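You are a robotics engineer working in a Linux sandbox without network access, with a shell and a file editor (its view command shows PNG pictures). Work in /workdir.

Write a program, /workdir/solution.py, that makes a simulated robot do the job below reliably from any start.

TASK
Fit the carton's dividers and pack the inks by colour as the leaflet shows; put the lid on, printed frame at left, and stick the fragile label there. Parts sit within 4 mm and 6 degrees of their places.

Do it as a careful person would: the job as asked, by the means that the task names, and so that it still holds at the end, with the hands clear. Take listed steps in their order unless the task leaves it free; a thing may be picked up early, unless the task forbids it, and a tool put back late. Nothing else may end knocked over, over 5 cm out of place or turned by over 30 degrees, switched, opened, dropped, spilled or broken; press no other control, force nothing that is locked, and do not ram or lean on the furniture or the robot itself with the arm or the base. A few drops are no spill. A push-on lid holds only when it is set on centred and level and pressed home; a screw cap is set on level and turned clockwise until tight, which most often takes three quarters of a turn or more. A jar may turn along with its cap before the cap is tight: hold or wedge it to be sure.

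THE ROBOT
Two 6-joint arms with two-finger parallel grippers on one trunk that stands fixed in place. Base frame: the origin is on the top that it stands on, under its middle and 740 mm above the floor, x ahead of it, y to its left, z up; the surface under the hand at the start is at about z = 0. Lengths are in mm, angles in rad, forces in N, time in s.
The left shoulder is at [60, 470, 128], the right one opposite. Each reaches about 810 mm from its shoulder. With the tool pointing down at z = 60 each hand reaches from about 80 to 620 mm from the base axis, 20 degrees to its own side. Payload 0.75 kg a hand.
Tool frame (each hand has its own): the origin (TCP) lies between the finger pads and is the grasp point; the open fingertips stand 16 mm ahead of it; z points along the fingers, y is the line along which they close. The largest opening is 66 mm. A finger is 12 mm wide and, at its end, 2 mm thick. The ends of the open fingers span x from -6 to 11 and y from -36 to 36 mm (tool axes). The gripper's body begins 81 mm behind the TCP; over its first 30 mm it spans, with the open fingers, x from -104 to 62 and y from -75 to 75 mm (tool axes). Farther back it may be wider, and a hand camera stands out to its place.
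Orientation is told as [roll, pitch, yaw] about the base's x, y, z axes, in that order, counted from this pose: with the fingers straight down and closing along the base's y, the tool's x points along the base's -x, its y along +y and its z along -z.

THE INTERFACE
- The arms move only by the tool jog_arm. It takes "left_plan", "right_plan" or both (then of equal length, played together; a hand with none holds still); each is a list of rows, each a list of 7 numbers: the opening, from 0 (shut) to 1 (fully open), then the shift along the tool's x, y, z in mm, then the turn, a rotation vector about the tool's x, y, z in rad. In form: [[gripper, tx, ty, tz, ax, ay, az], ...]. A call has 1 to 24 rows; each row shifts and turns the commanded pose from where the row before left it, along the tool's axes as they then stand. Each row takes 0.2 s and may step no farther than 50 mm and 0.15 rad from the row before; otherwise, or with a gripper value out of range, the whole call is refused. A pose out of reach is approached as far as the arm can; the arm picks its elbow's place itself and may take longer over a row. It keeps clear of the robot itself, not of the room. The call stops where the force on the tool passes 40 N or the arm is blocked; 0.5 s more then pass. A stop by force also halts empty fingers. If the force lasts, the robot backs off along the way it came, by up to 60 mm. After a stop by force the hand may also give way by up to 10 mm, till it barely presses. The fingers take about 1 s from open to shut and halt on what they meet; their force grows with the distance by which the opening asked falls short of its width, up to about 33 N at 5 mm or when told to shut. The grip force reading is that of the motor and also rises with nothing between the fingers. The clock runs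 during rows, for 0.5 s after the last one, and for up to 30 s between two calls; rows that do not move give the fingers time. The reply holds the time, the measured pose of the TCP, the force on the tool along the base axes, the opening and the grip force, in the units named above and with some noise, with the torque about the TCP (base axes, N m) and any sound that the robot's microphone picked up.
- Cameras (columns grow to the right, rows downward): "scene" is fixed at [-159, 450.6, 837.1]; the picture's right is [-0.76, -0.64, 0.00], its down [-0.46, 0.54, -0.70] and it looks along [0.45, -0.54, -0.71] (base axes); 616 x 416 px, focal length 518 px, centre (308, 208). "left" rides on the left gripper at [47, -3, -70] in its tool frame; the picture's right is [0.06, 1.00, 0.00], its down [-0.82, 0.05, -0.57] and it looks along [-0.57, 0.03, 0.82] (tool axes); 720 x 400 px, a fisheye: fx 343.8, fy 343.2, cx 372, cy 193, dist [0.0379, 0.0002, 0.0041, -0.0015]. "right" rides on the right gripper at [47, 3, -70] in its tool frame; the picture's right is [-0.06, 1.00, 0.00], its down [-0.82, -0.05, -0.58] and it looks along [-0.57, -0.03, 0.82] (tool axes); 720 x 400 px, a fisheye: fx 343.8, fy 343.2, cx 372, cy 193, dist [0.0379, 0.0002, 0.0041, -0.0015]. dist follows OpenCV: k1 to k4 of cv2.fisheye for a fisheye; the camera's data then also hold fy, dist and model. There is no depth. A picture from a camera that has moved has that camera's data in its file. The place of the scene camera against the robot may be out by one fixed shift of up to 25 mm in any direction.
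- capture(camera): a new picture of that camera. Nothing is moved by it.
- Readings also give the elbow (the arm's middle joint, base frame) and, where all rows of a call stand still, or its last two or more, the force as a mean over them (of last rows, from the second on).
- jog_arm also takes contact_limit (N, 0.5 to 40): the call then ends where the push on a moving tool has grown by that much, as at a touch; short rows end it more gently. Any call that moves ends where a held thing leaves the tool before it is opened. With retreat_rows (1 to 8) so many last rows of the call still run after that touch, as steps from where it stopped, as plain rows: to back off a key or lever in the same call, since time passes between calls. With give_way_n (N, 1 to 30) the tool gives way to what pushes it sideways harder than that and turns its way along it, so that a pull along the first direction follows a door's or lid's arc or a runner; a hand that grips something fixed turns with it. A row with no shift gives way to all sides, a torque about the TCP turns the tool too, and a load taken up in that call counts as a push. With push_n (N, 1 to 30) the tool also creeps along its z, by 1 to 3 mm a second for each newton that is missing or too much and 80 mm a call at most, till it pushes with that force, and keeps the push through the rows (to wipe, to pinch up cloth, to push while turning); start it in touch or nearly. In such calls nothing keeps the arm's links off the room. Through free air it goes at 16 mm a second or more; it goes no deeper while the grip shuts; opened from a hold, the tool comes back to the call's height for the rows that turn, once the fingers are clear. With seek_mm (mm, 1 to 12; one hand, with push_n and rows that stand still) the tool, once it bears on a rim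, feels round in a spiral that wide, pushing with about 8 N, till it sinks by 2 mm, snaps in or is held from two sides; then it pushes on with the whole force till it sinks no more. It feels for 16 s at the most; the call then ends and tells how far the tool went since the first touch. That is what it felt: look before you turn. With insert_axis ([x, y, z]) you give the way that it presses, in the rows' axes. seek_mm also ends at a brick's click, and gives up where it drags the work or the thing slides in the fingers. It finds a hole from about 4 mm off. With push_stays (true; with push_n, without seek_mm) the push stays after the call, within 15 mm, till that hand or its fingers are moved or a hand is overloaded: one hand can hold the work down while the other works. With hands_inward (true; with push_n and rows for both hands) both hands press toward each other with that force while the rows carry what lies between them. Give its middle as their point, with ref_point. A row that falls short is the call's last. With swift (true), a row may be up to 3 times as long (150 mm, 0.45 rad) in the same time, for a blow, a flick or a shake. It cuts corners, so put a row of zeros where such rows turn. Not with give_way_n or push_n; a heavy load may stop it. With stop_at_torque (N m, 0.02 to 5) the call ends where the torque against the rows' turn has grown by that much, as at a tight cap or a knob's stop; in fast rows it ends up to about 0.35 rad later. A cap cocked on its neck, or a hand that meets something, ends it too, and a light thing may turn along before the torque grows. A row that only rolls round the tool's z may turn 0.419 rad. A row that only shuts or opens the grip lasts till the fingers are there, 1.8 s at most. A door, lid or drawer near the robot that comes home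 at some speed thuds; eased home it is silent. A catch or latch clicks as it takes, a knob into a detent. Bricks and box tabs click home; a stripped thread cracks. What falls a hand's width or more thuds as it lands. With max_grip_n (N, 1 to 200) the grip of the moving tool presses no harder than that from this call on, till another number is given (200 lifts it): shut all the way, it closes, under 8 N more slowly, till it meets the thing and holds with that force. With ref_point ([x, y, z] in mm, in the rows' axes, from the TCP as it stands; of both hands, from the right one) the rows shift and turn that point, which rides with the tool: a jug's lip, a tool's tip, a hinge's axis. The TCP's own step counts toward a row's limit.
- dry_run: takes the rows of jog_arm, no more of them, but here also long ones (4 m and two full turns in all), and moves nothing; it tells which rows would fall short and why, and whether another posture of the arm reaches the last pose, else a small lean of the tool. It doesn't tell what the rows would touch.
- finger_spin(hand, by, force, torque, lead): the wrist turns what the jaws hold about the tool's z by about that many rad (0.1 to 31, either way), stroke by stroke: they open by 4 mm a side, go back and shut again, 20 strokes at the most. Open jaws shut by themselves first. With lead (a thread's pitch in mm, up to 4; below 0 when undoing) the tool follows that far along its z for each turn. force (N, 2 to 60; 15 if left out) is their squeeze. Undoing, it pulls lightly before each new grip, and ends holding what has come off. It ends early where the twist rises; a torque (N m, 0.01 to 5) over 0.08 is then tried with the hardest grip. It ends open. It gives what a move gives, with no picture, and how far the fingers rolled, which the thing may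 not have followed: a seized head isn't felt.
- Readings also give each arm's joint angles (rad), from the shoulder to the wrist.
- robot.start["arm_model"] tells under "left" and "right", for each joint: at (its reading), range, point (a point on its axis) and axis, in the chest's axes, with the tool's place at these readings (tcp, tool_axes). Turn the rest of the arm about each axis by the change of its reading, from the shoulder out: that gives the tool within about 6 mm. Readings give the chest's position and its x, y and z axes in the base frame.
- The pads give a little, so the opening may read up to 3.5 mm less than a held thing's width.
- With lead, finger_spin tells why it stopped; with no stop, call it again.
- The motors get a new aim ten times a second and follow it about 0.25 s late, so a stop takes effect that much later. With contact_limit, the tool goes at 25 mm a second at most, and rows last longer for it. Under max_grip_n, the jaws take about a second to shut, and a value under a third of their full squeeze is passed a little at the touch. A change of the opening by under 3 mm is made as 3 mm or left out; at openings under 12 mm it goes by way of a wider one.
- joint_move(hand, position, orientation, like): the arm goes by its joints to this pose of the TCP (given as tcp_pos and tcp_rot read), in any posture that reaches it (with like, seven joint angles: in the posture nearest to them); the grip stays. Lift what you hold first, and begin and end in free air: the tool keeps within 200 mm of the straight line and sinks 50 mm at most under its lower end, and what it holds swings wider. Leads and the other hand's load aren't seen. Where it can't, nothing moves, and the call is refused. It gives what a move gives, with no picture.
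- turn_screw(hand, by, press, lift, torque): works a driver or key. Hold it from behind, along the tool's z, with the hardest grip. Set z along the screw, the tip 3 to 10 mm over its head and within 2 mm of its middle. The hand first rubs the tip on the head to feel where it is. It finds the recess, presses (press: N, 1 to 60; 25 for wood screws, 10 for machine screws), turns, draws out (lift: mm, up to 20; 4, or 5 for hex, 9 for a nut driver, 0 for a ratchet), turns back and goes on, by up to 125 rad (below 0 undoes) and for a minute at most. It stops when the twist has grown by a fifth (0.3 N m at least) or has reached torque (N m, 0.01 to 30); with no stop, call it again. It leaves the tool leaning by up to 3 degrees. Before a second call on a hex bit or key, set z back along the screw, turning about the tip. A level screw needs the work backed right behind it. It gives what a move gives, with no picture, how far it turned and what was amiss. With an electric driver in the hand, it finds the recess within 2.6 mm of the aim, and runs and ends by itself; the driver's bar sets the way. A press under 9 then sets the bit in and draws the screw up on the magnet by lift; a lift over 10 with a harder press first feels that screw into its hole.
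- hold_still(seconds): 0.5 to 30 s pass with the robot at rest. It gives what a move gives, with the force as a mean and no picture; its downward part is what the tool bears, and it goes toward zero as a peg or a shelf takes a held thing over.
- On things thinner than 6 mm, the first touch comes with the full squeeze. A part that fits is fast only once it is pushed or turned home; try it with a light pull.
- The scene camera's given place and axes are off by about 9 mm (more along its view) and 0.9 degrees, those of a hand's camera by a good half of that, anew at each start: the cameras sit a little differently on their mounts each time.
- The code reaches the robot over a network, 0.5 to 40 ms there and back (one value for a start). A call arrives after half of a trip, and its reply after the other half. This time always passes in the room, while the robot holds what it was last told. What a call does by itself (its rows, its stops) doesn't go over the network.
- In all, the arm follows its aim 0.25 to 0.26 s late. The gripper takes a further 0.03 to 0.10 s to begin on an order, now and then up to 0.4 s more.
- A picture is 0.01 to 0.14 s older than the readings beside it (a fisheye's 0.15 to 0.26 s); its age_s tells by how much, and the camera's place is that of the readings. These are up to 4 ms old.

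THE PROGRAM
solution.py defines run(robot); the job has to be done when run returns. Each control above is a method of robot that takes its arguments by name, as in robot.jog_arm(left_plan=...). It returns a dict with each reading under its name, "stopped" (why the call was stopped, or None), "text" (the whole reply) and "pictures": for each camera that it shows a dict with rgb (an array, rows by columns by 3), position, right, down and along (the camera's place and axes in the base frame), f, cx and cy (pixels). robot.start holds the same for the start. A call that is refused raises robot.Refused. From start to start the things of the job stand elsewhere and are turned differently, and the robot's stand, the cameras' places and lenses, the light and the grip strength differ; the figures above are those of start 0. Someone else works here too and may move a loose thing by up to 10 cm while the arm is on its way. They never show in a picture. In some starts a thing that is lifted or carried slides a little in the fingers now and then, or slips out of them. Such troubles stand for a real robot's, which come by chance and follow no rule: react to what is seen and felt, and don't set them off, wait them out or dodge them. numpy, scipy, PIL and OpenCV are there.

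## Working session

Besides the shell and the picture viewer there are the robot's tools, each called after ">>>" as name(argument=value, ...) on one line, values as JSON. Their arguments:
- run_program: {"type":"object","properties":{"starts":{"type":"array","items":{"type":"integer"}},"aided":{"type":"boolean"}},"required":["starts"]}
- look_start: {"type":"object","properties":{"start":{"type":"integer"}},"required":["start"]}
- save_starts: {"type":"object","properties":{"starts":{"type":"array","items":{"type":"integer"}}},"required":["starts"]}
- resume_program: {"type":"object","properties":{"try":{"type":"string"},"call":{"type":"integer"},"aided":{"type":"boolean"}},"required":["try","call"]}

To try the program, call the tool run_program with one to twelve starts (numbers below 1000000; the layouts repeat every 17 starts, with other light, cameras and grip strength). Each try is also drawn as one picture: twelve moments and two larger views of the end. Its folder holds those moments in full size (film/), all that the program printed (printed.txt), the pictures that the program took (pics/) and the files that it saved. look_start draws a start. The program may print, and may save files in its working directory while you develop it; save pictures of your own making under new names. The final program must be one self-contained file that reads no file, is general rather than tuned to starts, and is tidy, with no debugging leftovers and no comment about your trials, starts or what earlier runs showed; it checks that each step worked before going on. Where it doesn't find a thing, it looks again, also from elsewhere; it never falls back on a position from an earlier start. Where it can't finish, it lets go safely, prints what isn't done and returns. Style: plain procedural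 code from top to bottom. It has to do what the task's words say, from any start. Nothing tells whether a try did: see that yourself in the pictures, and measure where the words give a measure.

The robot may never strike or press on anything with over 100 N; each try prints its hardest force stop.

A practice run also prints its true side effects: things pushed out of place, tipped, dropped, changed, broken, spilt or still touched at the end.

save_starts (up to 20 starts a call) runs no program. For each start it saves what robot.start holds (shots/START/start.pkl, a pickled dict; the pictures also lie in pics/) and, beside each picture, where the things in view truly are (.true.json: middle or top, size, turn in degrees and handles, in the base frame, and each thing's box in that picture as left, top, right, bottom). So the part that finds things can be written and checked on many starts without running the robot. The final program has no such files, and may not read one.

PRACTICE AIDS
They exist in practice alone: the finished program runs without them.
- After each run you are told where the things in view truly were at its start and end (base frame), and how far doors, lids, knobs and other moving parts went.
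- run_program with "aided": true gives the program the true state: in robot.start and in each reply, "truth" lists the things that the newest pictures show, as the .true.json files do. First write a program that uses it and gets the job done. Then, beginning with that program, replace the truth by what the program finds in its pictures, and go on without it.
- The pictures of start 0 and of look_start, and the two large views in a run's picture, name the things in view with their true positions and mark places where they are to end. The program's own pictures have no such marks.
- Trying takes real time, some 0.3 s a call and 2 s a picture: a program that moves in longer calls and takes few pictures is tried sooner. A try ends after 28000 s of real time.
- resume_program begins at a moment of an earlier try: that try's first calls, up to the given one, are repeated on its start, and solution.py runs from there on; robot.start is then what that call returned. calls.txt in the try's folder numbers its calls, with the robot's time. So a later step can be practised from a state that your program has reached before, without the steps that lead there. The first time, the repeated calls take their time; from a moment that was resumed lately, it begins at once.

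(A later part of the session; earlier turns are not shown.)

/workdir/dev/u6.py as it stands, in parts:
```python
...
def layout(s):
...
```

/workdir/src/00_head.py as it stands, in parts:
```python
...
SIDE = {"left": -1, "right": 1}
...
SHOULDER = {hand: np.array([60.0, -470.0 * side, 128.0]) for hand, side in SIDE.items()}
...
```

```bash
cd /workdir && cat src/20_see.py
```

```text
# ---------------------------------------------------------------- pictures

def project(lens, points):
    """Pixels of points given in the camera's frame (fisheye)."""
    off_axis = np.hypot(points[..., 0], points[..., 1]) + 1e-9
    angle = np.arctan2(off_axis, points[..., 2])
    scale = angle * np.polyval([*lens["dist"][::-1], 1], angle ** 2) / off_axis
    return points[..., :2] * scale[..., None] * (lens["f"], lens["fy"]) + (lens["cx"], lens["cy"])


def sample(image, pixels):
    grid = pixels.reshape(len(pixels), -1, 2).astype(np.float32)
    return cv2.remap(image, grid, None, cv2.INTER_LINEAR).reshape(pixels.shape[:-1] + image.shape[2:])


def camera(shot):
    errors = arms[shot["hand"]]["errors"]
    return true_tool(shot["hand"], shot["q"], errors) @ mount(shot["hand"], errors)


def pixels_of(shot, points):
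    return project(shot["lens"], carried(inv(camera(shot)), points))


def grid(xs, ys, z):
    return np.stack(np.broadcast_arrays(xs[:, None], ys[None, :], float(z)), -1)


def capture(hand):
    lens = world["robot"].capture(camera=hand)["pictures"][hand]
    return {"hand": hand, "q": joints(hand), "opening": world["reply"][hand + "_opening"], "lens": lens}


def develop(shot):
    """Masks the hand's own fingers out and evens out the colours by those of the table."""
    lens, hand = shot["lens"], shot["hand"]
    rgb = np.asarray(lens["rgb"], np.float32)
    free = np.zeros(rgb.shape[:2], np.uint8)
    free[3:-3, 3:-3] = 1
    rim = np.vstack([np.linspace(a, b, 12) for a, b in zip(FINGER_RIM, FINGER_RIM[1:])])
    for side in (-1, 1):
        finger = (rim + (0, shot["opening"] / 2, 0)) * (1, side, 1)
        line = project(lens, carried(inv(mount(hand, arms[hand]["errors"])), finger))
        cv2.fillPoly(free, [np.vstack([line, (lens["cx"] + side * 900, 900)]).astype(np.int32)], 0)
    shot["free"] = cv2.erode(free, np.ones((5, 5), np.uint8)).astype(np.float32)
    spots = pixels_of(shot, grid(np.arange(100, 600, 5), np.arange(-560, 400, 5), 0))
    seen = sample(rgb, spots)[sample(shot["free"], spots) > 0.99]
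    seen = seen[(seen[:, 1] > 1.04 * seen[:, 0]) & (seen[:, 1] > seen[:, 2]) & (seen[:, 1] > 50)]
    if len(seen) > 200:
        arms[hand]["gain"] = (TABLE_COLOUR / np.median(seen, 0)).astype(np.float32)
    shot["image"] = rgb * arms[hand]["gain"]
    return shot


def likeness(shot, pixels):
    """The picture redrawn, bright where it has the colour of these pixels or a lighter shade of it."""
    colour = np.median(sample(shot["image"], pixels), 0) + 1
    change = shot["image"] - colour
    change -= np.maximum(change @ colour, 0)[..., None] * colour / (colour @ colour)
    return dict(shot, image=-norm(change, axis=2, keepdims=True) * np.ones(3, np.float32))


def has_colour(image, colour):
    hue, saturation, value = np.moveaxis(cv2.cvtColor(image, cv2.COLOR_RGB2HSV), 2, 0)
    mean_hue, hue_range, saturations, values = COLOURS[colour]
    return ((np.abs(wrapped(hue - mean_hue, 360)) <= hue_range) & (saturation >= saturations[0])
            & (saturation <= saturations[1]) & (value >= values[0]) & (value <= values[1]))


# ---------------------------------------------------------------- finding things roughly, by colour

def gaps(points, others):
    """Distance from each point to the nearest of these things."""
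    nearest = np.full(points.shape[:-1], 999.0)
    for other in others:
        local = carried(inv(other["pose"]), points)
        for x, y, length, width, rounding, height in KINDS[other["kind"]]["bodies"]:
            aside = norm(np.maximum(np.abs(local[..., :2] - (x, y)) - (length / 2, width / 2), 0), axis=-1) - rounding
            nearest = np.minimum(nearest, np.hypot(np.maximum(aside, 0), np.maximum(local[..., 2] - height, 0)))
    return nearest


def apart_from(thing):
    """All things but this one and those that go with it."""
    return [other for other in things if other is not thing and other.get("holder") is not thing]


def facing_like(place, model):
    """The pose, or the pose turned half round, whichever heads more like the model."""
    return place if np.cos(heading(place) - heading(model)) > 0 else place @ upright(0, 0, 0, np.pi)


def search(shots, thing, centre=(390, -50), reach=(340, 590)):
    """The best upright pose of a thing by the outline of its colour."""
    kind = KINDS[thing["kind"]]
    cell, foot = kind["cell"], thing["pose"][2, 3] if "pose" in thing else kind["foot"]
    xs, ys = (np.arange(c - r, c + r, cell) for c, r in zip(centre, reach))
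    votes, views = 0, 0
    for shot in shots:
        mask = has_colour(shot["image"], thing["colour"]).astype(np.float32)
        levels = [pixels_of(shot, grid(xs, ys, foot + z)) for z in kind["levels"]]
        seen = np.min([sample(shot["free"], level) for level in levels], 0)
        votes += seen * (2 * np.min([sample(mask, level) for level in levels], 0) - 1)
        views += seen
    untaken = gaps(grid(xs, ys, foot + kind["levels"][0]), apart_from(thing)) > 5
    votes = np.where(untaken, votes / np.maximum(views, min(len(shots), 3)), kind.get("covered", -1)).astype(np.float32)
    corners = [np.array([[-1, -1], [-1, 1], [1, 1], [1, -1]]) * (length / 2, width / 2) + (x, y)
               for x, y, length, width in kind["plan"]]
    half = int(norm(corners, axis=2).max() / cell) + 7
    best = (None, -9)
    for yaw in np.radians(np.arange(0, kind["period"], 5)):
        turned = np.round(np.dot(corners, upright(0, 0, 0, yaw)[:2, :2].T)[..., ::-1] / cell + half).astype(np.int32)
        inside, hull = np.zeros((2, 2 * half + 1, 2 * half + 1), np.float32)
        cv2.fillPoly(inside, list(turned), 1)
        cv2.fillConvexPoly(hull, cv2.convexHull(np.vstack(turned)), 1)
        ring = cv2.dilate(hull, np.ones((9, 9))) - cv2.dilate(hull, np.ones((3, 3)))
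        match = cv2.filter2D(votes, -1, inside / inside.sum() - ring / ring.sum(), borderType=cv2.BORDER_CONSTANT) / 2
        i, j = np.unravel_index(match.argmax(), match.shape)
        if match[i, j] > best[1]:
            best = (upright(xs[i], ys[j], foot, yaw), match[i, j])
    return facing_like(best[0], thing["pose"]) if "pose" in thing and kind["period"] == 180 else best[0]


# ---------------------------------------------------------------- finding things exactly, by their edges

def edge(start, end, outward, contrast, pitch=4.0):
    """Points along an edge, a row each: place, direction, outward side, and the colour mix that falls across it."""
    length = norm(np.subtract(end, start))
    places = np.linspace(start, end, max(2, int(length / pitch)) + 2)[1:-1]
    return np.c_[places, np.tile(np.r_[np.subtract(end, start) / length, outward, contrast], (len(places), 1))]


def box_edges(eye, size, contrast, top_contrast=None, foot=0.0, bottom=True, pitch=4.0):
    """Silhouette of a box seen from eye, with the near edges of its top if these show."""
    low = np.array([[1, 1, 0], [-1, 1, 0], [-1, -1, 0], [1, -1, 0]]) * np.divide(size, 2) + UP * foot
    high, normals = low + UP * size[2], np.array([[0, 1, 0], [-1, 0, 0], [0, -1, 0], [1, 0, 0]])
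    facing = np.sum((eye - high) * normals, 1) / norm(eye - high, axis=1)
    found = []
    for a in range(-1, 3):
        if facing[a] <= 0:
            found.append(edge(high[a], high[a + 1], normals[a], contrast, pitch))
        elif bottom:
            found.append(edge(low[a], low[a + 1], normals[a] - UP, contrast, pitch))
        if facing[a] > 0.15 and top_contrast is not None:
            found.append(edge(high[a], high[a + 1], normals[a], top_contrast, pitch))
        if facing[a] * facing[a - 1] < 0 and size[2] > 10:
            found.append(edge(low[a], high[a], normals[a] + normals[a - 1], contrast, pitch))
    return np.vstack(found)


def arc(radius, height, angles, outward, contrast):
    """Edge points on a level circle; outward gives the side away from the thing as shares of radius and height."""
    out = np.c_[np.cos(angles), np.sin(angles), 0 * angles]
    return np.c_[out * radius + UP * height, np.cross(UP, out), out * outward[0] + UP * outward[1], np.tile(contrast, (len(out), 1))]


def bottle_edges(eye, ink, fallen):
    """The silhouette of a bottle's cap; of one that lies, also that of its glass and the rims of its white band."""
    def sides(radius, low, high, contrast):
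        grazing = np.arccos(min(1, radius / np.hypot(*eye[:2])))
        return [edge(spot[:3], spot[:3] + UP * (high - low), spot[6:9], contrast, 2.5)
                for spot in arc(radius, low, toward + np.array([grazing, -grazing]), (1, 0), contrast)]

    toward = np.arctan2(eye[1], eye[0])
    if not fallen:
        return sides(11.7, 61, 78, ink) + [arc(11.7, 78, toward + np.linspace(1.45, 2 * np.pi - 1.45, 18), (1, 0), ink + 0.3 * BRIGHT)]
    near = toward + np.linspace(-0.9, 0.9, 10)
    return (sides(11.7, 61, 78, ink) + sides(18.3, 1, 10, GLASS) + sides(18.3, 32, 40, ink)
            + [arc(19, 32, near, (0, 1), (1 - ink) / 2), arc(19, 12.5, near, (0, -1), (1 - ink) / 2), arc(11.7, 61, near, (0, -1), BRIGHT)])


def divider_edges(eye, length):
    edges = box_edges(eye, (length, 3, 46), BRIGHT, BRIGHT, bottom=False, pitch=3.0)
    in_slot = (length > 100) & (np.abs(wrapped(edges[:, 0], PITCH)) < 6) & (np.abs(edges[:, 0]) < 60)
    ends = edges[:, 5] != 0
    edges[ends, 9:] = CARD
    return edges[~in_slot & ~(ends & (edges[:, 2] < 15))]


def outline(thing, eye):
    """The edges of a thing that show from eye, all in the thing's own frame."""
    kind = thing["kind"]
    if kind == "fingers":
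        found = []
        for side in (-1, 1):
            a, b, c, d = (FINGER + (0, thing["opening"] / 2, 0)) * (1, side, 1)
            found += [edge(a, b, (1, 0, 0), -BRIGHT, 2), edge(b, c, (0, -side, 0), -BRIGHT, 1),
                      edge(c, d, (0, -side, 0), -BRIGHT, 2)]
    elif kind == "carton":
        found = [box_edges(eye, CARTON, CARD, BRIGHT)]
        found += [edge((-85, s * 43.5, 55), (85, s * 43.5, 55), (0, -s, 0), BRIGHT) for s in (-1, 1)]
    elif kind == "rack":
        found = [divider_edges(eye - (0, y, 0), length) + np.eye(12)[1] * y for _, y, length, _ in KINDS[kind]["plan"]]
    elif "gripped at" in thing:
        edges = box_edges(eye, (*KINDS[kind]["plan"][0][2:], 46), BRIGHT, pitch=3.0)
        found = [edges[(np.abs(edges[:, 0] - thing["gripped at"]) > 14) | (edges[:, 2] < 20)]]
    elif "divider" in kind:
        found = [divider_edges(eye, KINDS[kind]["plan"][0][2])]
    elif kind == "bottle":
        found = bottle_edges(eye, INK[thing["colour"]], False)
    elif kind == "fallen bottle":
        edges = np.vstack(bottle_edges(carried(inv(ON_ITS_SIDE), eye), INK[thing["colour"]], True))
        found = [np.c_[carried(ON_ITS_SIDE, edges[:, :3]), edges[:, 3:9] @ block_diag(*[ON_ITS_SIDE[:3, :3].T] * 2), edges[:, 9:]]]
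    elif kind == "lid":
        found = [box_edges(eye, LID, WHITE, BRIGHT), box_edges(eye, (64, 10, 7.5), -BRIGHT, foot=67.5, pitch=2.0)]
    else:
        found = [box_edges(1000 * UP, LABEL, INK["red"], pitch=2.0)]
    return np.vstack(found)


def edge_pixels(shot, thing, seen_as):
    """The thing's edge points that can be seen, with their pixels and outward normals in the picture."""
    edges = outline(thing, inv(seen_as)[:3, 3])
    pixels, along, out = (project(shot["lens"], carried(seen_as, edges[:, :3] + 0.1 * step))
                          for step in (0, edges[:, 3:6], edges[:, 6:9]))
    normals = (along - pixels)[:, ::-1] * (1, -1)
    normals *= (np.sign(np.sum(normals * (out - pixels), 1)) / (norm(normals, axis=1) + 1e-12))[:, None]
    shows = (sample(shot["free"], pixels) > 0.99) & (norm(along - pixels, axis=1) > 0.012)
    return edges[shows], pixels[shows], normals[shows], shows.mean()


def edge_offsets(shot, edges, pixels, normals, span):
    """How far along its normal the picture's edge lies from each point, and whether there is one."""
    steps = np.arange(-span - 1, span + 1.1, 0.5)
    line = pixels[:, None] + steps[:, None] * normals[:, None]
    across = (normals[:, ::-1] * (1, -1))[:, None]
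    profile = np.einsum("nsc,nc->ns", sum(sample(shot["image"], line + k * across) for k in (-1.5, 0, 1.5)) / 3, edges[:, 9:])
    fall = (profile[:, :-2] - profile[:, 2:]) * (sample(shot["free"], line[:, 1:-1]) > 0.99)
    before, here, after, steps = fall[:, :-2], fall[:, 1:-1], fall[:, 2:], steps[2:-2]
    merit = (here >= before) * (here > after) * np.sqrt(np.maximum(here, 0)) * np.exp(-0.5 * (steps / span) ** 2)
    pick = np.arange(len(edges)), merit.argmax(1)
    between = 0.25 * (before - after)[pick] / np.minimum((before - 2 * here + after)[pick], -1e-6)
    return steps[pick[1]] + between, (merit[pick] > 0) & (here[pick] > 4)


def sight(shot, thing, guess, spread, depth=0.0):
    """Fits a thing's edges in a picture, from a guess of its pose in the camera's frame that is good to
    spread (mm and rad in its own axes) and to the share depth of its distance. None if it is not there."""
    doubt = np.c_[np.diag(spread), depth * np.r_[inv(guess)[:3, 3], 0, 0, 0]]
    seen_as, chance = guess, np.random.default_rng(0)
    for blur, scale in ((4, 1), (3, 0.5), (2, 0.25), (1.2, 0.1)):
        edges, _, normals, _ = edge_pixels(shot, thing, seen_as)
        if len(edges) < 12:
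            return None
        edges, normals = edges[::len(edges) // 100 + 1], normals[::len(edges) // 100 + 1]
        trials = np.vstack([np.zeros(6), scale * chance.normal(size=(500, 7)) @ doubt.T])
        points = edges[:, :3] + trials[:, None, :3] + np.cross(trials[:, None, 3:], edges[:, :3])
        pixels, image = project(shot["lens"], carried(seen_as, points)), cv2.GaussianBlur(shot["image"], (0, 0), blur)
        fall = np.einsum("knc,nc->kn", sample(image, pixels - blur * normals) - sample(image, pixels + blur * normals), edges[:, 9:])
        merit = np.sum(np.tanh(fall / 30) * (sample(shot["free"], pixels) > 0.99), 1)
        seen_as = seen_as @ pose(*np.split(trials[merit.argmax()], 2))
    prior = block_diag(inv(doubt @ doubt.T), 1 / 0.4 ** 2)
    for span in (6, 4, 3, 2, 2):
        edges, pixels, normals, share = edge_pixels(shot, thing, seen_as)
        if len(edges) < 12:
            return None
        offsets, found = edge_offsets(shot, edges, pixels, normals, span)
        slopes = [np.sum((project(shot["lens"], carried(seen_as @ pose(*np.split(step, 2)), edges[:, :3])) - pixels) * normals, 1)
                  for step in 1e-4 * np.eye(6)]
        slopes = np.c_[np.transpose(slopes) / 1e-4, np.ones(len(edges))]
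        so_far, step = np.r_[twist(inv(guess) @ seen_as), 0], np.zeros(7)
        for _ in range(4):
            weighted = slopes.T * found / (1 + (3 * (offsets - slopes @ step) / span) ** 2) ** 2
            step = np.linalg.solve(weighted @ slopes + prior, weighted @ offsets - prior @ so_far)
        seen_as = seen_as @ pose(step[:3], step[3:6])
    fit = np.mean(found & (np.abs(offsets - slopes @ step) < 1))
    covariance = inv(weighted @ slopes + np.diag([1e-4] * 3 + [1] * 3 + [prior[6, 6]]))[:6, :6]
    return {"shot": shot, "thing": thing, "seen_as": seen_as, "covariance": covariance, "fit": fit, "share": share}
```

```bash
cd /workdir && cat src/30_cal.py src/60_label.py src/90_run.py src/95_dev.py
```

```text
# ---------------------------------------------------------------- calibration

def misfit(sighting, expected):
    """A sighting's distance from the pose expected in the camera's frame, in standard deviations."""
    if "weight" not in sighting:
        turn = sighting["seen_as"][:3, :3].T
        sway = np.r_[np.cross(inv(sighting["seen_as"])[:3, 3], turn.T).T, turn] * 0.002
        sighting["weight"] = inv(np.linalg.cholesky(sighting["covariance"] + sway @ sway.T + np.diag([0.3] * 3 + [4e-6] * 3)))
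    return sighting["weight"] @ twist(inv(sighting["seen_as"]) @ expected)


def calibrate(sightings, marks):
    """Finds the arms' errors, and the places of the things in marks, that agree best with all sightings."""
    before = [thing["pose"] for thing in marks]

    def residuals(values):
        for hand, errors in zip(SIDE, np.split(values[:36], 2)):
            arms[hand]["errors"] = errors * ERROR_SPREAD
        for thing, old, (x, y, yaw) in zip(marks, before, values[36:].reshape(-1, 3)):
            thing["pose"] = old @ upright(10 * x, 10 * y, 0, 0.05 * yaw)
        found = [values[:36], 0.1 * values[36:]]
        for sighting in sightings:
            shot = sighting["shot"]
            if sighting["thing"]["kind"] == "fingers":
                expected = inv(mount(shot["hand"], arms[shot["hand"]]["errors"]))
            else:
                expected = inv(camera(shot)) @ sighting["thing"]["pose"]
            found.append(misfit(sighting, expected))
        return np.concatenate(found)

    values = np.r_[arms["left"]["errors"] / ERROR_SPREAD, arms["right"]["errors"] / ERROR_SPREAD, np.zeros(3 * len(marks))]
    for loss in ("soft_l1", "cauchy"):
        values = least_squares(residuals, values, loss=loss, f_scale=2.5, max_nfev=12, ftol=1e-3).x
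    return residuals(values)[len(values):].reshape(-1, 6)


def sight_fingers(shots):
    """The fingers stand still in a hand's pictures, so they show cleanly in the mean of these."""
    hand = shots[0]["hand"]
    image = np.minimum(np.mean([shot["lens"]["rgb"] for shot in shots], 0), 90).astype(np.float32)
    shot = dict(shots[0], image=image, free=np.pad(np.ones_like(image[3:-3, 3:-3, 0]), 3))
    fingers = {"kind": "fingers", "opening": shot["opening"]}
    return sight(shot, fingers, inv(mount(hand, arms[hand]["errors"])), (7, 7, 7, 0.02, 0.02, 0.02))


# ---------------------------------------------------------------- keeping track of the things

def quality(sighting):
    """The share of a sighting's edge points that fit, marked down if little of the thing shows."""
    return sighting["fit"] * min(1, sighting["share"] / 0.45) if sighting else 0


def sight_at(shot, thing, place, doubt=3.0):
    """A sighting of a thing that stands upright near that place, or None."""
    return sight(shot, thing, inv(camera(shot)) @ place, (doubt, doubt, 1.5, 0.01, 0.01, doubt / 100), 0.005)


def standing(sightings, near):
    """The upright pose, as high as near, that agrees best with the sightings."""
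    def residuals(values):
        return np.concatenate([misfit(sighting, inv(camera(sighting["shot"])) @ near @ upright(*values[:2], 0, values[2]))
                               for sighting in sightings] + [[values[2]]])
    x, y, yaw = least_squares(residuals, np.zeros(3), loss="soft_l1", f_scale=2.5).x
    return near @ upright(x, y, 0, yaw)


def put_at(thing, place):
    """Notes a thing's new pose; what sits in it goes along."""
    thing["pose"] = place
    for other in things:
        if other.get("holder") is thing:
            put_at(other, place @ other["seat"])


def refresh(shot, thing, least):
    """Finds a thing in a picture: where it was, with at least that quality, or else clearly nearby.
    Tells whether that worked."""
    place, sighting = thing["pose"], sight_at(shot, thing, thing["pose"])
    first = quality(sighting)  # DEV
    if quality(sighting) < 0.85:
        other_place = search([shot], thing, place[:2, 3], (230, 230))
        other = sight_at(shot, thing, other_place, 5)
        if quality(other) > quality(sighting) + 0.08:
            place, sighting = other_place, other
    log("      refresh", thing["name"], "%.2f %.2f" % (first, quality(sighting)), "moved %.1f" % (distance(standing([sighting], place), thing["pose"]) if sighting else -1))
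    if quality(sighting) < (least if distance(place, thing["pose"]) < 15 else 0.75):
        return False
    put_at(thing, standing([sighting], place))
    return True


def has_tipped(shot, thing):
    """Looks for a bottle in its other posture, fallen or standing, and tells whether it is found so."""
    kind = thing["kind"]
    if "bottle" in kind:
        thing["kind"] = "fallen bottle" if kind == "bottle" else "bottle"
        if not refresh(shot, thing, 0.75):
            thing["kind"] = kind
    return thing["kind"] != kind


def redness(sighting, points):
    """How much redder than its ground the print at these points of a thing is; None if they are hidden."""
    shot = sighting["shot"]
    pixels = project(shot["lens"], carried(sighting["seen_as"], points))
    if np.mean(sample(shot["free"], pixels)) < 0.9:
        return None
    colours = sample(shot["image"], pixels) + 8
    return np.diff(np.percentile(np.log(colours[..., 0] / colours[..., 1]), [25, 90]))[0]


def print_side(sighting):
    """Above zero if the thing's red print shows on the side where it belongs, below zero if on the other."""
    if sighting["thing"]["kind"] == "carton":
        points, out = grid(np.arange(-84, 80, 1.5), np.arange(6, 30, 1.5), -46.5)[..., [0, 2, 1]], np.array([0, -1, 0])
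    else:
        points, out = grid(np.arange(46, 86, 2), np.arange(-20, 21, 2), 50), UP
    eye, total = inv(sighting["seen_as"])[:3, 3], 0
    for sign in (1, -1):
        turn = np.array([sign, sign, 1])
        sight_line = eye - points.mean((0, 1)) * turn
        red = redness(sighting, points * turn)
        if red is not None and sight_line @ (out * turn) > 0.2 * norm(sight_line):
            total += sign * np.clip(red / 0.04 - 2, -1, 1)
    return total


def add_things(kind, colour, count, shots):
    """Enters the things of a kind that the pictures show best, and gives their sightings."""
    known, tried = len(things), []
    while len(tried) < count + 2 and sum(len(seen) > 3 for _, seen in tried) < count:
        thing = {"kind": kind, "colour": colour, "name": colour + " ink" if kind == "bottle" else kind}
        thing["pose"] = search(shots, thing)
        seen = [sight_at(shot, thing, thing["pose"], 5) for shot in shots]
        tried.append((thing, [sighting for sighting in seen if quality(sighting) > 0.85]))
        things.append(thing)
    world.setdefault("dbg", []).append([len(t[1]) for t in tried])
    best = [(thing, seen) for thing, seen in sorted(tried, key=lambda pair: -len(pair[1]))[:count] if seen]
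    things[known:] = [thing for thing, _ in best]
    if len(best) < count:
        raise Stuck("not found: " + tried[0][0]["name"])
    for thing, seen in best:
        thing["pose"] = standing(seen, thing["pose"])
    return [sighting for _, seen in best for sighting in seen]


def take_pictures(shift):
    shots = []
    for hand, side in SIDE.items():
        for x, y, z, yaw, lean in SURVEY[hand]:
            travel(hand, pointing((x + shift, y - side * shift, z), yaw - side * shift / 100, lean))
            shots.append(capture(hand))
        park(hand)
    return shots


def read_table(shots):
    """Calibrates both arms and finds every thing of the job."""
    things[:] = [{"kind": "trunk", "pose": np.eye(4)}]
    sightings = [sight_fingers([shot for shot in shots if shot["hand"] == hand]) for hand in SIDE]
    calibrate(sightings, [])
    carton, rough = {"kind": "carton", "colour": "card"}, []
    for shot in shots:
        place = search([develop(shot)], carton)
        sighting = sight(shot, carton, inv(camera(shot)) @ place, (8, 8, 3, 0.06, 0.06, 0.08), 0.08)
        if quality(sighting) > 0.88:
            rough.append(sighting)
            carton.setdefault("pose", place)
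    if len({sighting["shot"]["hand"] for sighting in rough}) < 2:
        raise Stuck("not found: carton")
    calibrate(sightings + rough, [carton])

    for kind, colour in (("carton", "card"), ("rack", "card"), ("label", "red"), ("lid", "white")):
        sightings += add_things(kind, colour, 1, shots)
        world[kind] = things[-1]
    calibrate(sightings, things[1:])
    for thing in (world["carton"], world["lid"]):
        thing["print"] = sum(print_side(sighting) for sighting in sightings if sighting["thing"] is thing)
        if thing["print"] < 0:
            thing["pose"] = thing["pose"] @ upright(0, 0, 0, np.pi)
    world["label"]["pose"] = facing_like(world["label"]["pose"], upright(0, 0, 0, -np.pi / 2))
    world["feeder"] = {"kind": "feeder", "holder": world["label"], "seat": upright(0, 46, -KINDS["label"]["foot"])}
    things.append(world["feeder"])
    put_at(world["label"], world["label"]["pose"])
    for _, y, length, _ in KINDS["rack"]["plan"]:
        kind = "long divider" if length > 100 else "short divider"
        things.append({"kind": kind, "name": kind, "colour": "card", "pose": world["rack"]["pose"] @ upright(0, y, 0)})
    for colour in INK:
        add_things("bottle", colour, 2, shots)
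    world["mat"] = {"kind": "mat", "colour": "navy"}
    world["mat"]["pose"] = search(shots, world["mat"], world["carton"]["pose"][:2, 3], (200, 300))


# ---------------------------------------------------------------- the label

def fingertip(point, yaw, lean):
    """Tool pose with the tip of the shut fingers at that point."""
    return pointing(point, yaw, lean) @ pose((-3.5, 0, -15.5))


def pressing(hand, goal, spots, leans):
    """The handiest tool poses, all turned alike, for pressing on these spots of the label beside the other hand."""
    others, other_tool = apart_from(world["label"]), tool_now(OTHER[hand])
    ways = [[goal @ fingertip((x, y, 0), yaw, lean) for x, y in spots]
            for yaw in np.radians(np.arange(0, 360, 30)) for lean in leans]
    return max(ways, key=lambda tools: min(comfort(hand, raised(tool, 8), 0, others) + min(hand_gap(tool, other_tool, 6), 15)
                                           for tool in tools))


def lay_label():
    """Takes the label from its feeder and holds it down in the lid's frame. Gives the plan."""
    label, lid = world["label"], world["lid"]
    for _ in range(3):
        try:
            plan = take(label, label_goal(lid))
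            probe(plan, "lifted")
            if not hover(plan, lid, inv(lid["pose"]) @ label_goal(lid)):
                break
            approach(plan["hand"], *(place @ inv(plan["held"]) for place in way_in(KINDS["label"]["way_in"], label_goal(lid))))
            return plan
        except Slipped as slip:
            recover(slip.args[0], label)
    raise Stuck("could not bring the label to the lid")


def stick_label():
    """One hand lays the label in the lid's frame, the other pins it while the first lets go, then presses it all over."""
    label, lid, plan = world["label"], world["lid"], lay_label()
    hand, helper, goal, tool = plan["hand"], OTHER[plan["hand"]], label_goal(lid), tool_now(plan["hand"])
    del world["feeder"]["holder"]
    log("   laid", twist(inv(goal) @ tool @ plan["held"]) * (1, 1, 1, 57, 57, 57))
    pin, = pressing(helper, goal, [(-0.6 * carried(plan["grip"], PAD)[0], 10)], (0.35, 0.55))
    arms[helper]["opening"] = 0
    if not travel(helper, raised(pin, 33), 150, make_way=False):
        raise Stuck("could not pin the label")
    approach(helper, raised(pin, 33), raised(pin, 10))
    slide(helper, raised(pin, -6), 4, 0)
    log("   pin", (tool_now(helper) - pin)[:3, 3])
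    arms[hand]["holds"] = None
    set_fingers(hand, 6)
    back = -tool[:3, 2] * (1, 1, 0) / norm(tool[:2, 2])
    slide(hand, pose(32 * back + UP) @ tool, 3, 0)
    slide(hand, pose(50 * back + 50 * UP) @ tool)
    slide(helper, raised(pin, 25))
    label.update(pose=goal, holder=lid, seat=inv(lid["pose"]) @ goal)
    park(hand)

    spots = sorted(((x, y) for x in (-11, 3, 17) for y in range(-30, 31, 15)), key=lambda spot: np.hypot(*spot))
    for tool in pressing(helper, goal, spots, (0.1, 0.3)):
        slide(helper, raised(tool, 12))
        follow(helper, [raised(tool, z) for z in (6, 0, -6, -6, -6, 3, 12)])
    seated = is_seated(helper, label, lid)
    probe(plan, "done")
    if not seated:
        raise Stuck("the label does not sit in its frame")


# ---------------------------------------------------------------- the job

def survey():
    for shift in (0, 20, -20):
        shots = take_pictures(shift)
        dump("survey", shots)
        try:
            return read_table(shots)
        except Stuck as trouble:
            print("Looking again;", trouble)
    raise Stuck("the things of the job were not all found")


def pack(undone):
    """Does the job step by step, and strikes each step off the list."""
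    survey()
    log("survey", world["dbg"], world["carton"]["print"], world["lid"]["print"])
    checkpoint("survey")
    carton, lid = world["carton"], world["lid"]
    move(carton, carton_goal())
    long, *shorts = [thing for thing in things if "divider" in thing["kind"]]
    fit_in(long, upright(0, 0, FLOOR))
    for short, x in zip(shorts, (PITCH, 0, -PITCH)):
        fit_in(short, upright(x, 0, FLOOR, np.pi / 2))
    undone.remove("dividers")
    checkpoint("dividers")
    for row, y in ((BACK_ROW, 0.5), (FRONT_ROW, -0.5)):
        for k in (3, 2, 1, 0):
            loose = [thing for thing in things if thing["kind"] == "bottle" and thing["colour"] == row[k] and "holder" not in thing]
            fit_in(loose[0], upright((k - 1.5) * PITCH, y * PITCH, FLOOR))
    undone.remove("inks")
    checkpoint("bottles")
    fit_in(lid, upright(0, 0, LID_SEAT))
    things[:] = apart_from(carton) + [lid]
    undone.remove("lid")
    checkpoint("lid")
    stick_label()
    undone.remove("label")


def clear_away(robot):
    """Puts back whatever a hand still holds, and takes both hands out of the way."""
    for hand in sorted(SIDE, key=lambda hand: not arms[hand]["holds"]):
        try:
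            plan = arms[hand]["holds"]
            if plan:
                put_down(plan, plan["from"], plan["turn from"])
            park(hand)
        except (Stuck, Slipped, robot.Refused):
            print("The", hand, "hand could not be cleared away.")


def run(robot):
    dev_start(robot)
    world.update(robot=robot, reply=robot.start)
    for hand in SIDE:
        arms[hand] = {"errors": np.zeros(18), "gain": np.float32(1), "opening": FULL_OPENING, "holds": None,
                      "at": np.zeros(6), "way": np.zeros(6)}
        take_bearings(hand)
    undone = ["dividers", "inks", "lid", "label"]
    try:
        clear_away(robot)
        pack(undone)
    except (Stuck, Slipped, robot.Refused) as trouble:
        print("Not done:", ", ".join(undone), "-", trouble)
        log("STUCK", trouble)
    clear_away(robot)
    truth_dump()


# ---- DEV ONLY
import pickle, signal, time, copy
def dev_start(robot):
    signal.alarm(5000)
    np.set_printoptions(precision=1, suppress=True, linewidth=200)
    world["calls"] = 0
def log(*a):
    if "reply" in world and "robot" in world:
        with open("log.txt", "a") as f:
            print("%5.0f" % world["reply"].get("clock", 0), *a, file=f)
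def checkpoint(name):
    log("CHECK", name)
    pickle.dump(({k: v for k, v in world.items() if k not in ("robot", "reply")}, arms, things), open("state_%s.pkl" % name, "wb"))
NAMES = {"carton": "shallow carton", "lid": "carton lid", "label": "fragile label"}
def dump(name, data):
    data = {"shots": [dict(s, pic=s["lens"]) for s in data], "truth": world["robot"].start.get("truth")}
    pickle.dump(data, open("data.pkl", "wb"))
def keep(tag, shot, thing, plan=None):
    world["calls"] += 1
    pickle.dump(dict(shot={k: v for k, v in shot.items() if k not in ("image", "free")}, tag=tag, arms=arms, things=things, thing=thing, plan=plan,
                     tool=plan and tool_now(plan["hand"]), clock=world["reply"]["clock"]), open("k%03d_%s.pkl" % (world["calls"], tag), "wb"))
def truth_now():
    if not world["robot"].start.get("truth"):
        return []
    if world.get("tclock") != world["reply"]["clock"]:
        world["truth"], world["tclock"] = world["robot"].capture(camera="scene").get("truth") or [], world["reply"]["clock"]
    return world["truth"]
def truth_dump():
    T = truth_now()
    C = [t for t in T if t["name"] == "shallow carton"]
    for t in T:
        if any(k in t["name"] for k in ("ink b", "divider", "carton", "label")):
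            log("T", t["name"], t["centre"], t["yaw"], t["tilt"])
def probe(plan, tag):
    T = truth_now()
    if not T:
        return
    thing, hand = plan["thing"], plan["hand"]
    est = thing["pose"] if tag == "done" else tool_now(hand) @ plan["held"]
    name = NAMES.get(thing["kind"], thing["name"])
    U = [t for t in T if t["name"].startswith(name)]
    C = [t for t in T if t["name"] == "shallow carton"]
    if not U:
        return log("   ", tag, "not in view")
    u = min(U, key=lambda t: norm(carried(est, UP * t["size"][2] / 2) - t["centre"]))
    d = u["centre"] - carried(est, UP * u["size"][2] / 2)
    c = C[0]["centre"] - carried(world["carton"]["pose"], UP * 27.5) if C else np.zeros(3)
    log("   ", tag, "true-est", d - c, "yaw %.0f" % (0 if "ink" in name else wrapped(u["yaw"] - np.degrees(heading(est)), 180)), "tilt", u["tilt"], "| carton", c)
```

```bash
cd /workdir && cat dev/u6.py dev/xb.py dev/k.py dev/sum.py dev/ed.py; ls runs | tail -40
```

```text
exec(open('/workdir/dev/off.py').read())
for f in ('40_plan','50_do','60_label','95_dev'): exec(open(f'/workdir/src/{f}.py').read())
import json
FIX={0:(585,292,-162),1:(515,334,109),2:(586,238,-29),3:(555,230,-98),5:(543,136,158),7:(488,373,27),9:(569,391,-13),11:(472,246,100),12:(572,364,137),13:(569,191,-165),16:(470,283,11)}
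def layout(s):
    T={}
    for f in glob.glob(f'/workdir/shots/{s}/pics/*.true.json'):
        for t in json.load(open(f))['things']: T[t['name'],tuple(t['centre'])]=t
    things[:]=[dict(kind='trunk',pose=np.eye(4))];world.clear()
    for t in T.values():
        n=t['name'];P=upright(*t['centre'][:2],t['foot_top_z'][0],np.radians(t['yaw']))
        k={'shallow carton':'carton','carton lid':'lid','fragile label':'label'}.get(n,'bottle' if 'ink' in n else n)
        if k in KINDS: things.append(dict(kind=k,name=n,colour=n.split()[0],pose=P));world[k]=things[-1]
    L=world['long divider']['pose'];things.append(dict(kind='rack',pose=L));world['rack']=things[-1];world['mat']=dict(kind='mat',pose=upright(L[0,3]-72,L[1,3]-250,0,np.pi/2))
    things.append(dict(kind='feeder',holder=world['label'],seat=upright(0,46,-75)));world['feeder']=things[-1];put_at(world['label'],world['label']['pose'])
    for h in SIDE: arms[h]=dict(errors=np.zeros(18))
def d(p): return 'NONE' if 'hand' not in p else '%s%.0f/%.1f'%(p['hand'][0],p['mark'],np.arccos(-p['grip'][2,2]))
if __name__=='__main__':
  for s in map(int,sys.argv[1:]) if sys.argv[1:] else range(17):
    try: layout(s)
    except KeyError as e: print(s,'no',e);continue
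    t0=time.time();c=world['carton'];g=carton_goal();t0=time.time()-t0;o=[d(choose(c,g))];put_at(c,g)
    def go(t,seat):
        p=choose(t,g@seat);o.append(d(p))
        if 'hand' not in p:
            t1=time.time()
            try: P=stopover(t,g@seat);o.append(d(choose(t,P)));t['pose']=P;o.append('%s %.0fs %s'%(P[:2,3],time.time()-t1,d(choose(t,g@seat))))
            except Stuck: o.append('STUCK')
        t.update(holder=c,seat=seat,pose=g@seat)
    go(world['long divider'],upright(0,0,3))
    for t,x in zip([t for t in things if t['kind']=='short divider'],(45,0,-45)): go(t,upright(x,0,3,np.pi/2))
    o.append('|');n=len(o)
    for row,y in((BACK_ROW,.5),(FRONT_ROW,-.5)):
        for k in(3,2,1,0):
            L=[t for t in things if t['kind']=='bottle' and t['colour']==row[k] and 'holder' not in t]
            if L: go(L[0],upright((k-1.5)*45,y*45,3))
    o[n:]=[''.join(x[0] for x in o[n:]),min(o[n:],key=lambda x:float(x[1:].split('/')[0]) if '/' in x and x[0] in 'lr' else -99),'|']
    if 'lid' in world:
        go(world['lid'],upright(0,0,34));p=choose(world['label'],label_goal(world['lid']));o.append(d(p))
        if 'hand' in p: o.append('az %.2f'%np.arctan2(p['grip'][1,2],p['grip'][0,2]))
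    print(s,g[:2,3],'%.0fs'%t0,*o)

def begin(robot, f):
    dev_start(robot)
    d = pickle.load(open(f, "rb"))
    arms.update(d["arms"]); things[:] = d["things"]
    world.update(robot=robot, reply=robot.start)
    for t in things:
        if t["kind"] in ("carton", "lid", "label", "rack", "feeder"): world[t["kind"]] = t
    return d
def rel(plan, goal):
    return twist(inv(goal) @ tool_now(plan["hand"]) @ plan["held"]) * (1, 1, 1, 57, 57, 57)
def fixaim():
    for h in SIDE:
        if np.shape(arms[h]["aim"]) == (6,): arms[h].update(at=joints(h), aim=forward(h, arms[h]["aim"]))
__name__='x';exec(open('/workdir/dev/off.py').read())
for f in ('40_plan','50_do','60_label','95_dev'): exec(open(f'/workdir/src/{f}.py').read())
def kload(f):
    d=pickle.load(open(f,'rb'));arms.update(d['arms']);things[:]=d['things'];d['shot']=develop(d['shot']);return d
def kfiles(run,tag='',a=0,b=1e9):
    for f in sorted(glob.glob(f'/workdir/runs/{run}/k*{tag}.pkl')):
        d=kload(f)
        if a<=d['clock']<=b: d['file']=f;yield d
def around(d,point,w=100,h=70,z=3):
    u,v=pixels_of(d['shot'],np.array([point],float))[0].astype(int);im=np.pad(np.asarray(d['shot']['lens']['rgb']),((300,300),(300,300),(0,0)))
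    im=cv2.resize(im[v+300-h:v+300+h,u+300-w:u+300+w][::-1,::-1],None,fx=z,fy=z,interpolation=cv2.INTER_CUBIC).copy()
    cv2.putText(im,'%d %s'%(d['clock'],d['tag']),(3,14),0,.5,(255,255,0),1);return im
import sys,glob,re,numpy as np
for d in sorted(glob.glob(f'/workdir/runs/{sys.argv[1]}_start*'),key=lambda d:int(d.split('start')[1])):
    try: L=open(d+'/log.txt').read().split('\n')
    except: print(d,'no log');continue
    ev=[];cur='';worst=0;q={}
    num=lambda s:[float(x) for x in re.findall(r'-?\d+\.?\d*',s)]
    for l in L:
        t,b=l[:5].strip(),l[6:].strip()
        if b.startswith('take'): cur=' '.join(b.split()[1:3]).replace(' left','').replace(' right','')
        if re.match('BLOCKED|MOVED|RETAKE|SLIPPED|STUCK|STOP|LYING|UNSEAT|NOTE',b): ev.append(t+':'+b[:int(sys.argv[2]) if sys.argv[2:] else 60])
        if b.startswith('done true'):
            v=num(b.split('|')[0])
            if max(map(abs,v[:3]))>2.6 or abs(v[3])>3 or v[4]>2: ev.append(t+':OFF %s %s'%(cur,v))
        if b.startswith('lower'):
            v=num(b.split('height')[1])[0]
            if 4<v<15: ev.append(t+':h %s %.0f'%(cur[:5],v))
        if b.startswith('in hand'):
            v=num(b)
            if len(v)<4 or v[0]<.6 or max(map(abs,v[1:4]))>4: ev.append(t+':inhand %s %s'%(cur[:5],v[:4]))
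        if b.startswith('refresh'):
            v=max(num(b.split('moved')[0]))
            if v<.66: ev.append(t+':q %s'%b[8:])
    T={l[8:].split(' [')[0]:num(l[8:]) for l in L if l[6:8]=='T '}
    e=''
    if 'carton lid' in T and 'fragile label' in T:
        a,b=T['carton lid'],T['fragile label'];y=np.radians(a[3]);r=np.array([[np.cos(y),np.sin(y)],[-np.sin(y),np.cos(y)]])@(np.array(b[:2])-a[:2])
        e='label %.1f %.1f z%.0f yaw %.0f lid z%.0f t%.0f'%(r[0]+66.2,r[1],b[2],b[3]-a[3],a[2],a[4])
    print(d.split('/')[-1],L[-2][:5].strip()+'s',e,'|','; '.join(ev))
def sub(f,a,b):
    f='/workdir/src/'+f;s=open(f).read(); assert s.count(a)==1,(f,a,s.count(a)); open(f,'w').write(s.replace(a,b))
def func(f,name,new):
    import re
    f='/workdir/src/'+f;s=open(f).read();a=s.index('def %s('%name);m=re.search(r'\n\n\n(?=\S)',s[a:]);b=a+m.start() if m else len(s.rstrip('\n'))
    open(f,'w').write(s[:a]+new.strip('\n')+s[b:] if new else s[:a]+s[b:].lstrip('\n'))
012_start1
012_start2
012_start4
013_start4
014_start4
015_start4
016_start4
017_start5
017_start7
018_start17
018_start18
018_start19
018_start20
018_start21
018_start23
018_start25
018_start26
018_start28
018_start30
019_start17
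020_start17
021_start17
022_start19
022_start21
023_start17
024_start17
024_start19
024_start22
024_start24
024_start26
024_start27
024_start28
024_start29
024_start30
024_start31
024_start32
024_start33
025_start33
026_start30
027_start30
```

```bash
cd /workdir && cat > dev/u7.py <<'E'
import sys
__name__='x';exec(open('/workdir/dev/u6.py').read())
for s in range(17):
    try: layout(s)
    except KeyError as e: print(s,'no',e);continue
    o=[]
    for t in things:
        if t['kind'] in('bottle','lid','carton'):
            dd=min(norm(t['pose'][:2,3]-SHOULDER[h][:2]) for h in SIDE)
            if dd<230:o.append('%s %s %.0f'%(t['name'][:6],t['pose'][:2,3].round(),dd))
    print(s,o)
E
python3 dev/u7.py; cat runs/026_start30/log.txt | tail -30; cat runs/027_start30/log.txt | tail -60; cat dev/x10.py
```

```text
0 ['yellow [ 173. -299.] 205', 'red in [ 225. -364.] 196']
1 ['yellow [ 274. -386.] 230']
2 ['yellow [ 245. -500.] 187', 'red in [ 129. -315.] 170']
3 ['red in [ 270. -521.] 216']
4 []
5 ['yellow [ 228. -474.] 168', 'green  [ 173. -291.] 212']
6 ['green  [ 126. -341.] 145']
7 ['red in [ 249. -343.] 228']
8 []
9 ['green  [ 263. -419.] 209', 'blue i [ 191. -345.] 181']
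10 []
11 ['red in [ 179. -333.] 181', 'yellow [ 262. -470.] 202']
12 []
13 ['red in [ 258. -385.] 215', 'yellow [ 174. -323.] 186', 'green  [ 102. -345.] 132', 'green  [ 251. -552.] 208']
14 []
15 ['green  [  87. -248.] 224']
16 ['yellow [ 218. -348.] 200']
  519 left [-1.31 -0.19  2.03  0.22  0.87 -0.42] [186.57 110.22 177.41]
  519 right [ 1.05 -0.58  2.52  0.07  1.36 -2.53] [ 110.63 -343.7   109.  ]
  519 DRY 0.13881897926330566 {'stopped': None, 'pictures': {}} right hand would fall short: row 4, 5, 6 (row 4: the arm would meet the robot's body; short by 5.0 mm and 0.0 rad; no clear posture reaches the last pose from here)
  519 JOG 7 None right hand out of reach, approached as far as the arm can: row 4 (row 4: the arm would meet the robot's body; short by 5.0 mm and 0.017 rad) | right joints allow a turn about the tool's z of: [0.0, -0.524]
  520 left [-1.31 -0.19  2.03  0.22  0.87 -0.42] [186.57 110.22 177.41]
  520 right [ 1.06 -0.56  2.57  0.08  1.29 -2.53] [ 107.24 -345.03   92.39]
   61 NOTE short of target left [  1.2 -20.5  21.7   0.    0.   -0. ] [-1.1  1.   0.2  0.   2.   1.5] [-1.1  1.   0.2 -0.   2.   1.5]

def run(robot):
    import re
    dev_start(robot)
    world.update(robot=robot, reply=robot.start)
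    for hand in SIDE:
        arms[hand] = {"errors": np.zeros(18), "gain": np.float32(1), "opening": FULL_OPENING, "holds": None, "at": np.zeros(6), "way": np.zeros(6)}
        take_bearings(hand)
    for hand in SIDE: park(hand)
    rng = np.random.default_rng(1); out = []
    def ask(hand, target, tag):
        q = readings_for(hand, target)
        if not within_limits(q) or abs(q[4]) < .3: return
        path = route(hand, target, target[2, 3] + 60)
        fine = postures(hand, straight(raised(target, 60), target, 5)[::-1], q)[::-1]
        a = path[:-3]; path = a[::len(a) // 9 + 1] + fine
        marks = [forward(hand, joints(hand))] + [forward(hand, x) for x in path]
        t = robot.dry_run(**{hand + "_plan": [[47 / 66, *twist(inv(a) @ b).tolist()] for a, b in zip(marks, marks[1:])]})["text"]
        m = re.search(r"\(row (\d+): ([^;]*);", t)
        out.append((tag, hand, path, m and int(m[1]), m and m[2], joints(OTHER[hand])))
    for k in range(420):
        a, r = rng.uniform(-.6, 1.7), rng.uniform(100, 200)
        ask("right", pointing((60 + r * np.cos(a), -470 + r * np.sin(a), rng.choice([40, 76, 76, 150])), rng.uniform(-3.14, 3.14), rng.choice([0, .2, .4, .6])), "base")
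    for k in range(420):
        a, r = rng.uniform(-1.6, 1.4), rng.uniform(70, 190)
        ask("right", pointing((r * np.cos(a), r * np.sin(a), rng.choice([76, 76, 170, 220])), rng.uniform(-3.14, 3.14), rng.choice([0, .2, .4, .6])), "mast")
    for yaw, lean, p in ((0, 0, (217, -5, 150)), (-1.57, .3, (280, 0, 150)), (-2.6, 0, (300, -60, 170))):
        travel("left", pointing(p, yaw, lean), 200)
        for k in range(170):
            a, r = rng.uniform(-3.3, .2), rng.uniform(60, 200)
            ask("right", pointing((p[0] + r * np.cos(a), p[1] + r * np.sin(a), rng.uniform(100, 200)), a + np.pi + rng.uniform(-.8, .8), rng.choice([.2, .35, .5])), "other")
    pickle.dump(out, open("map.pkl", "wb"))
```

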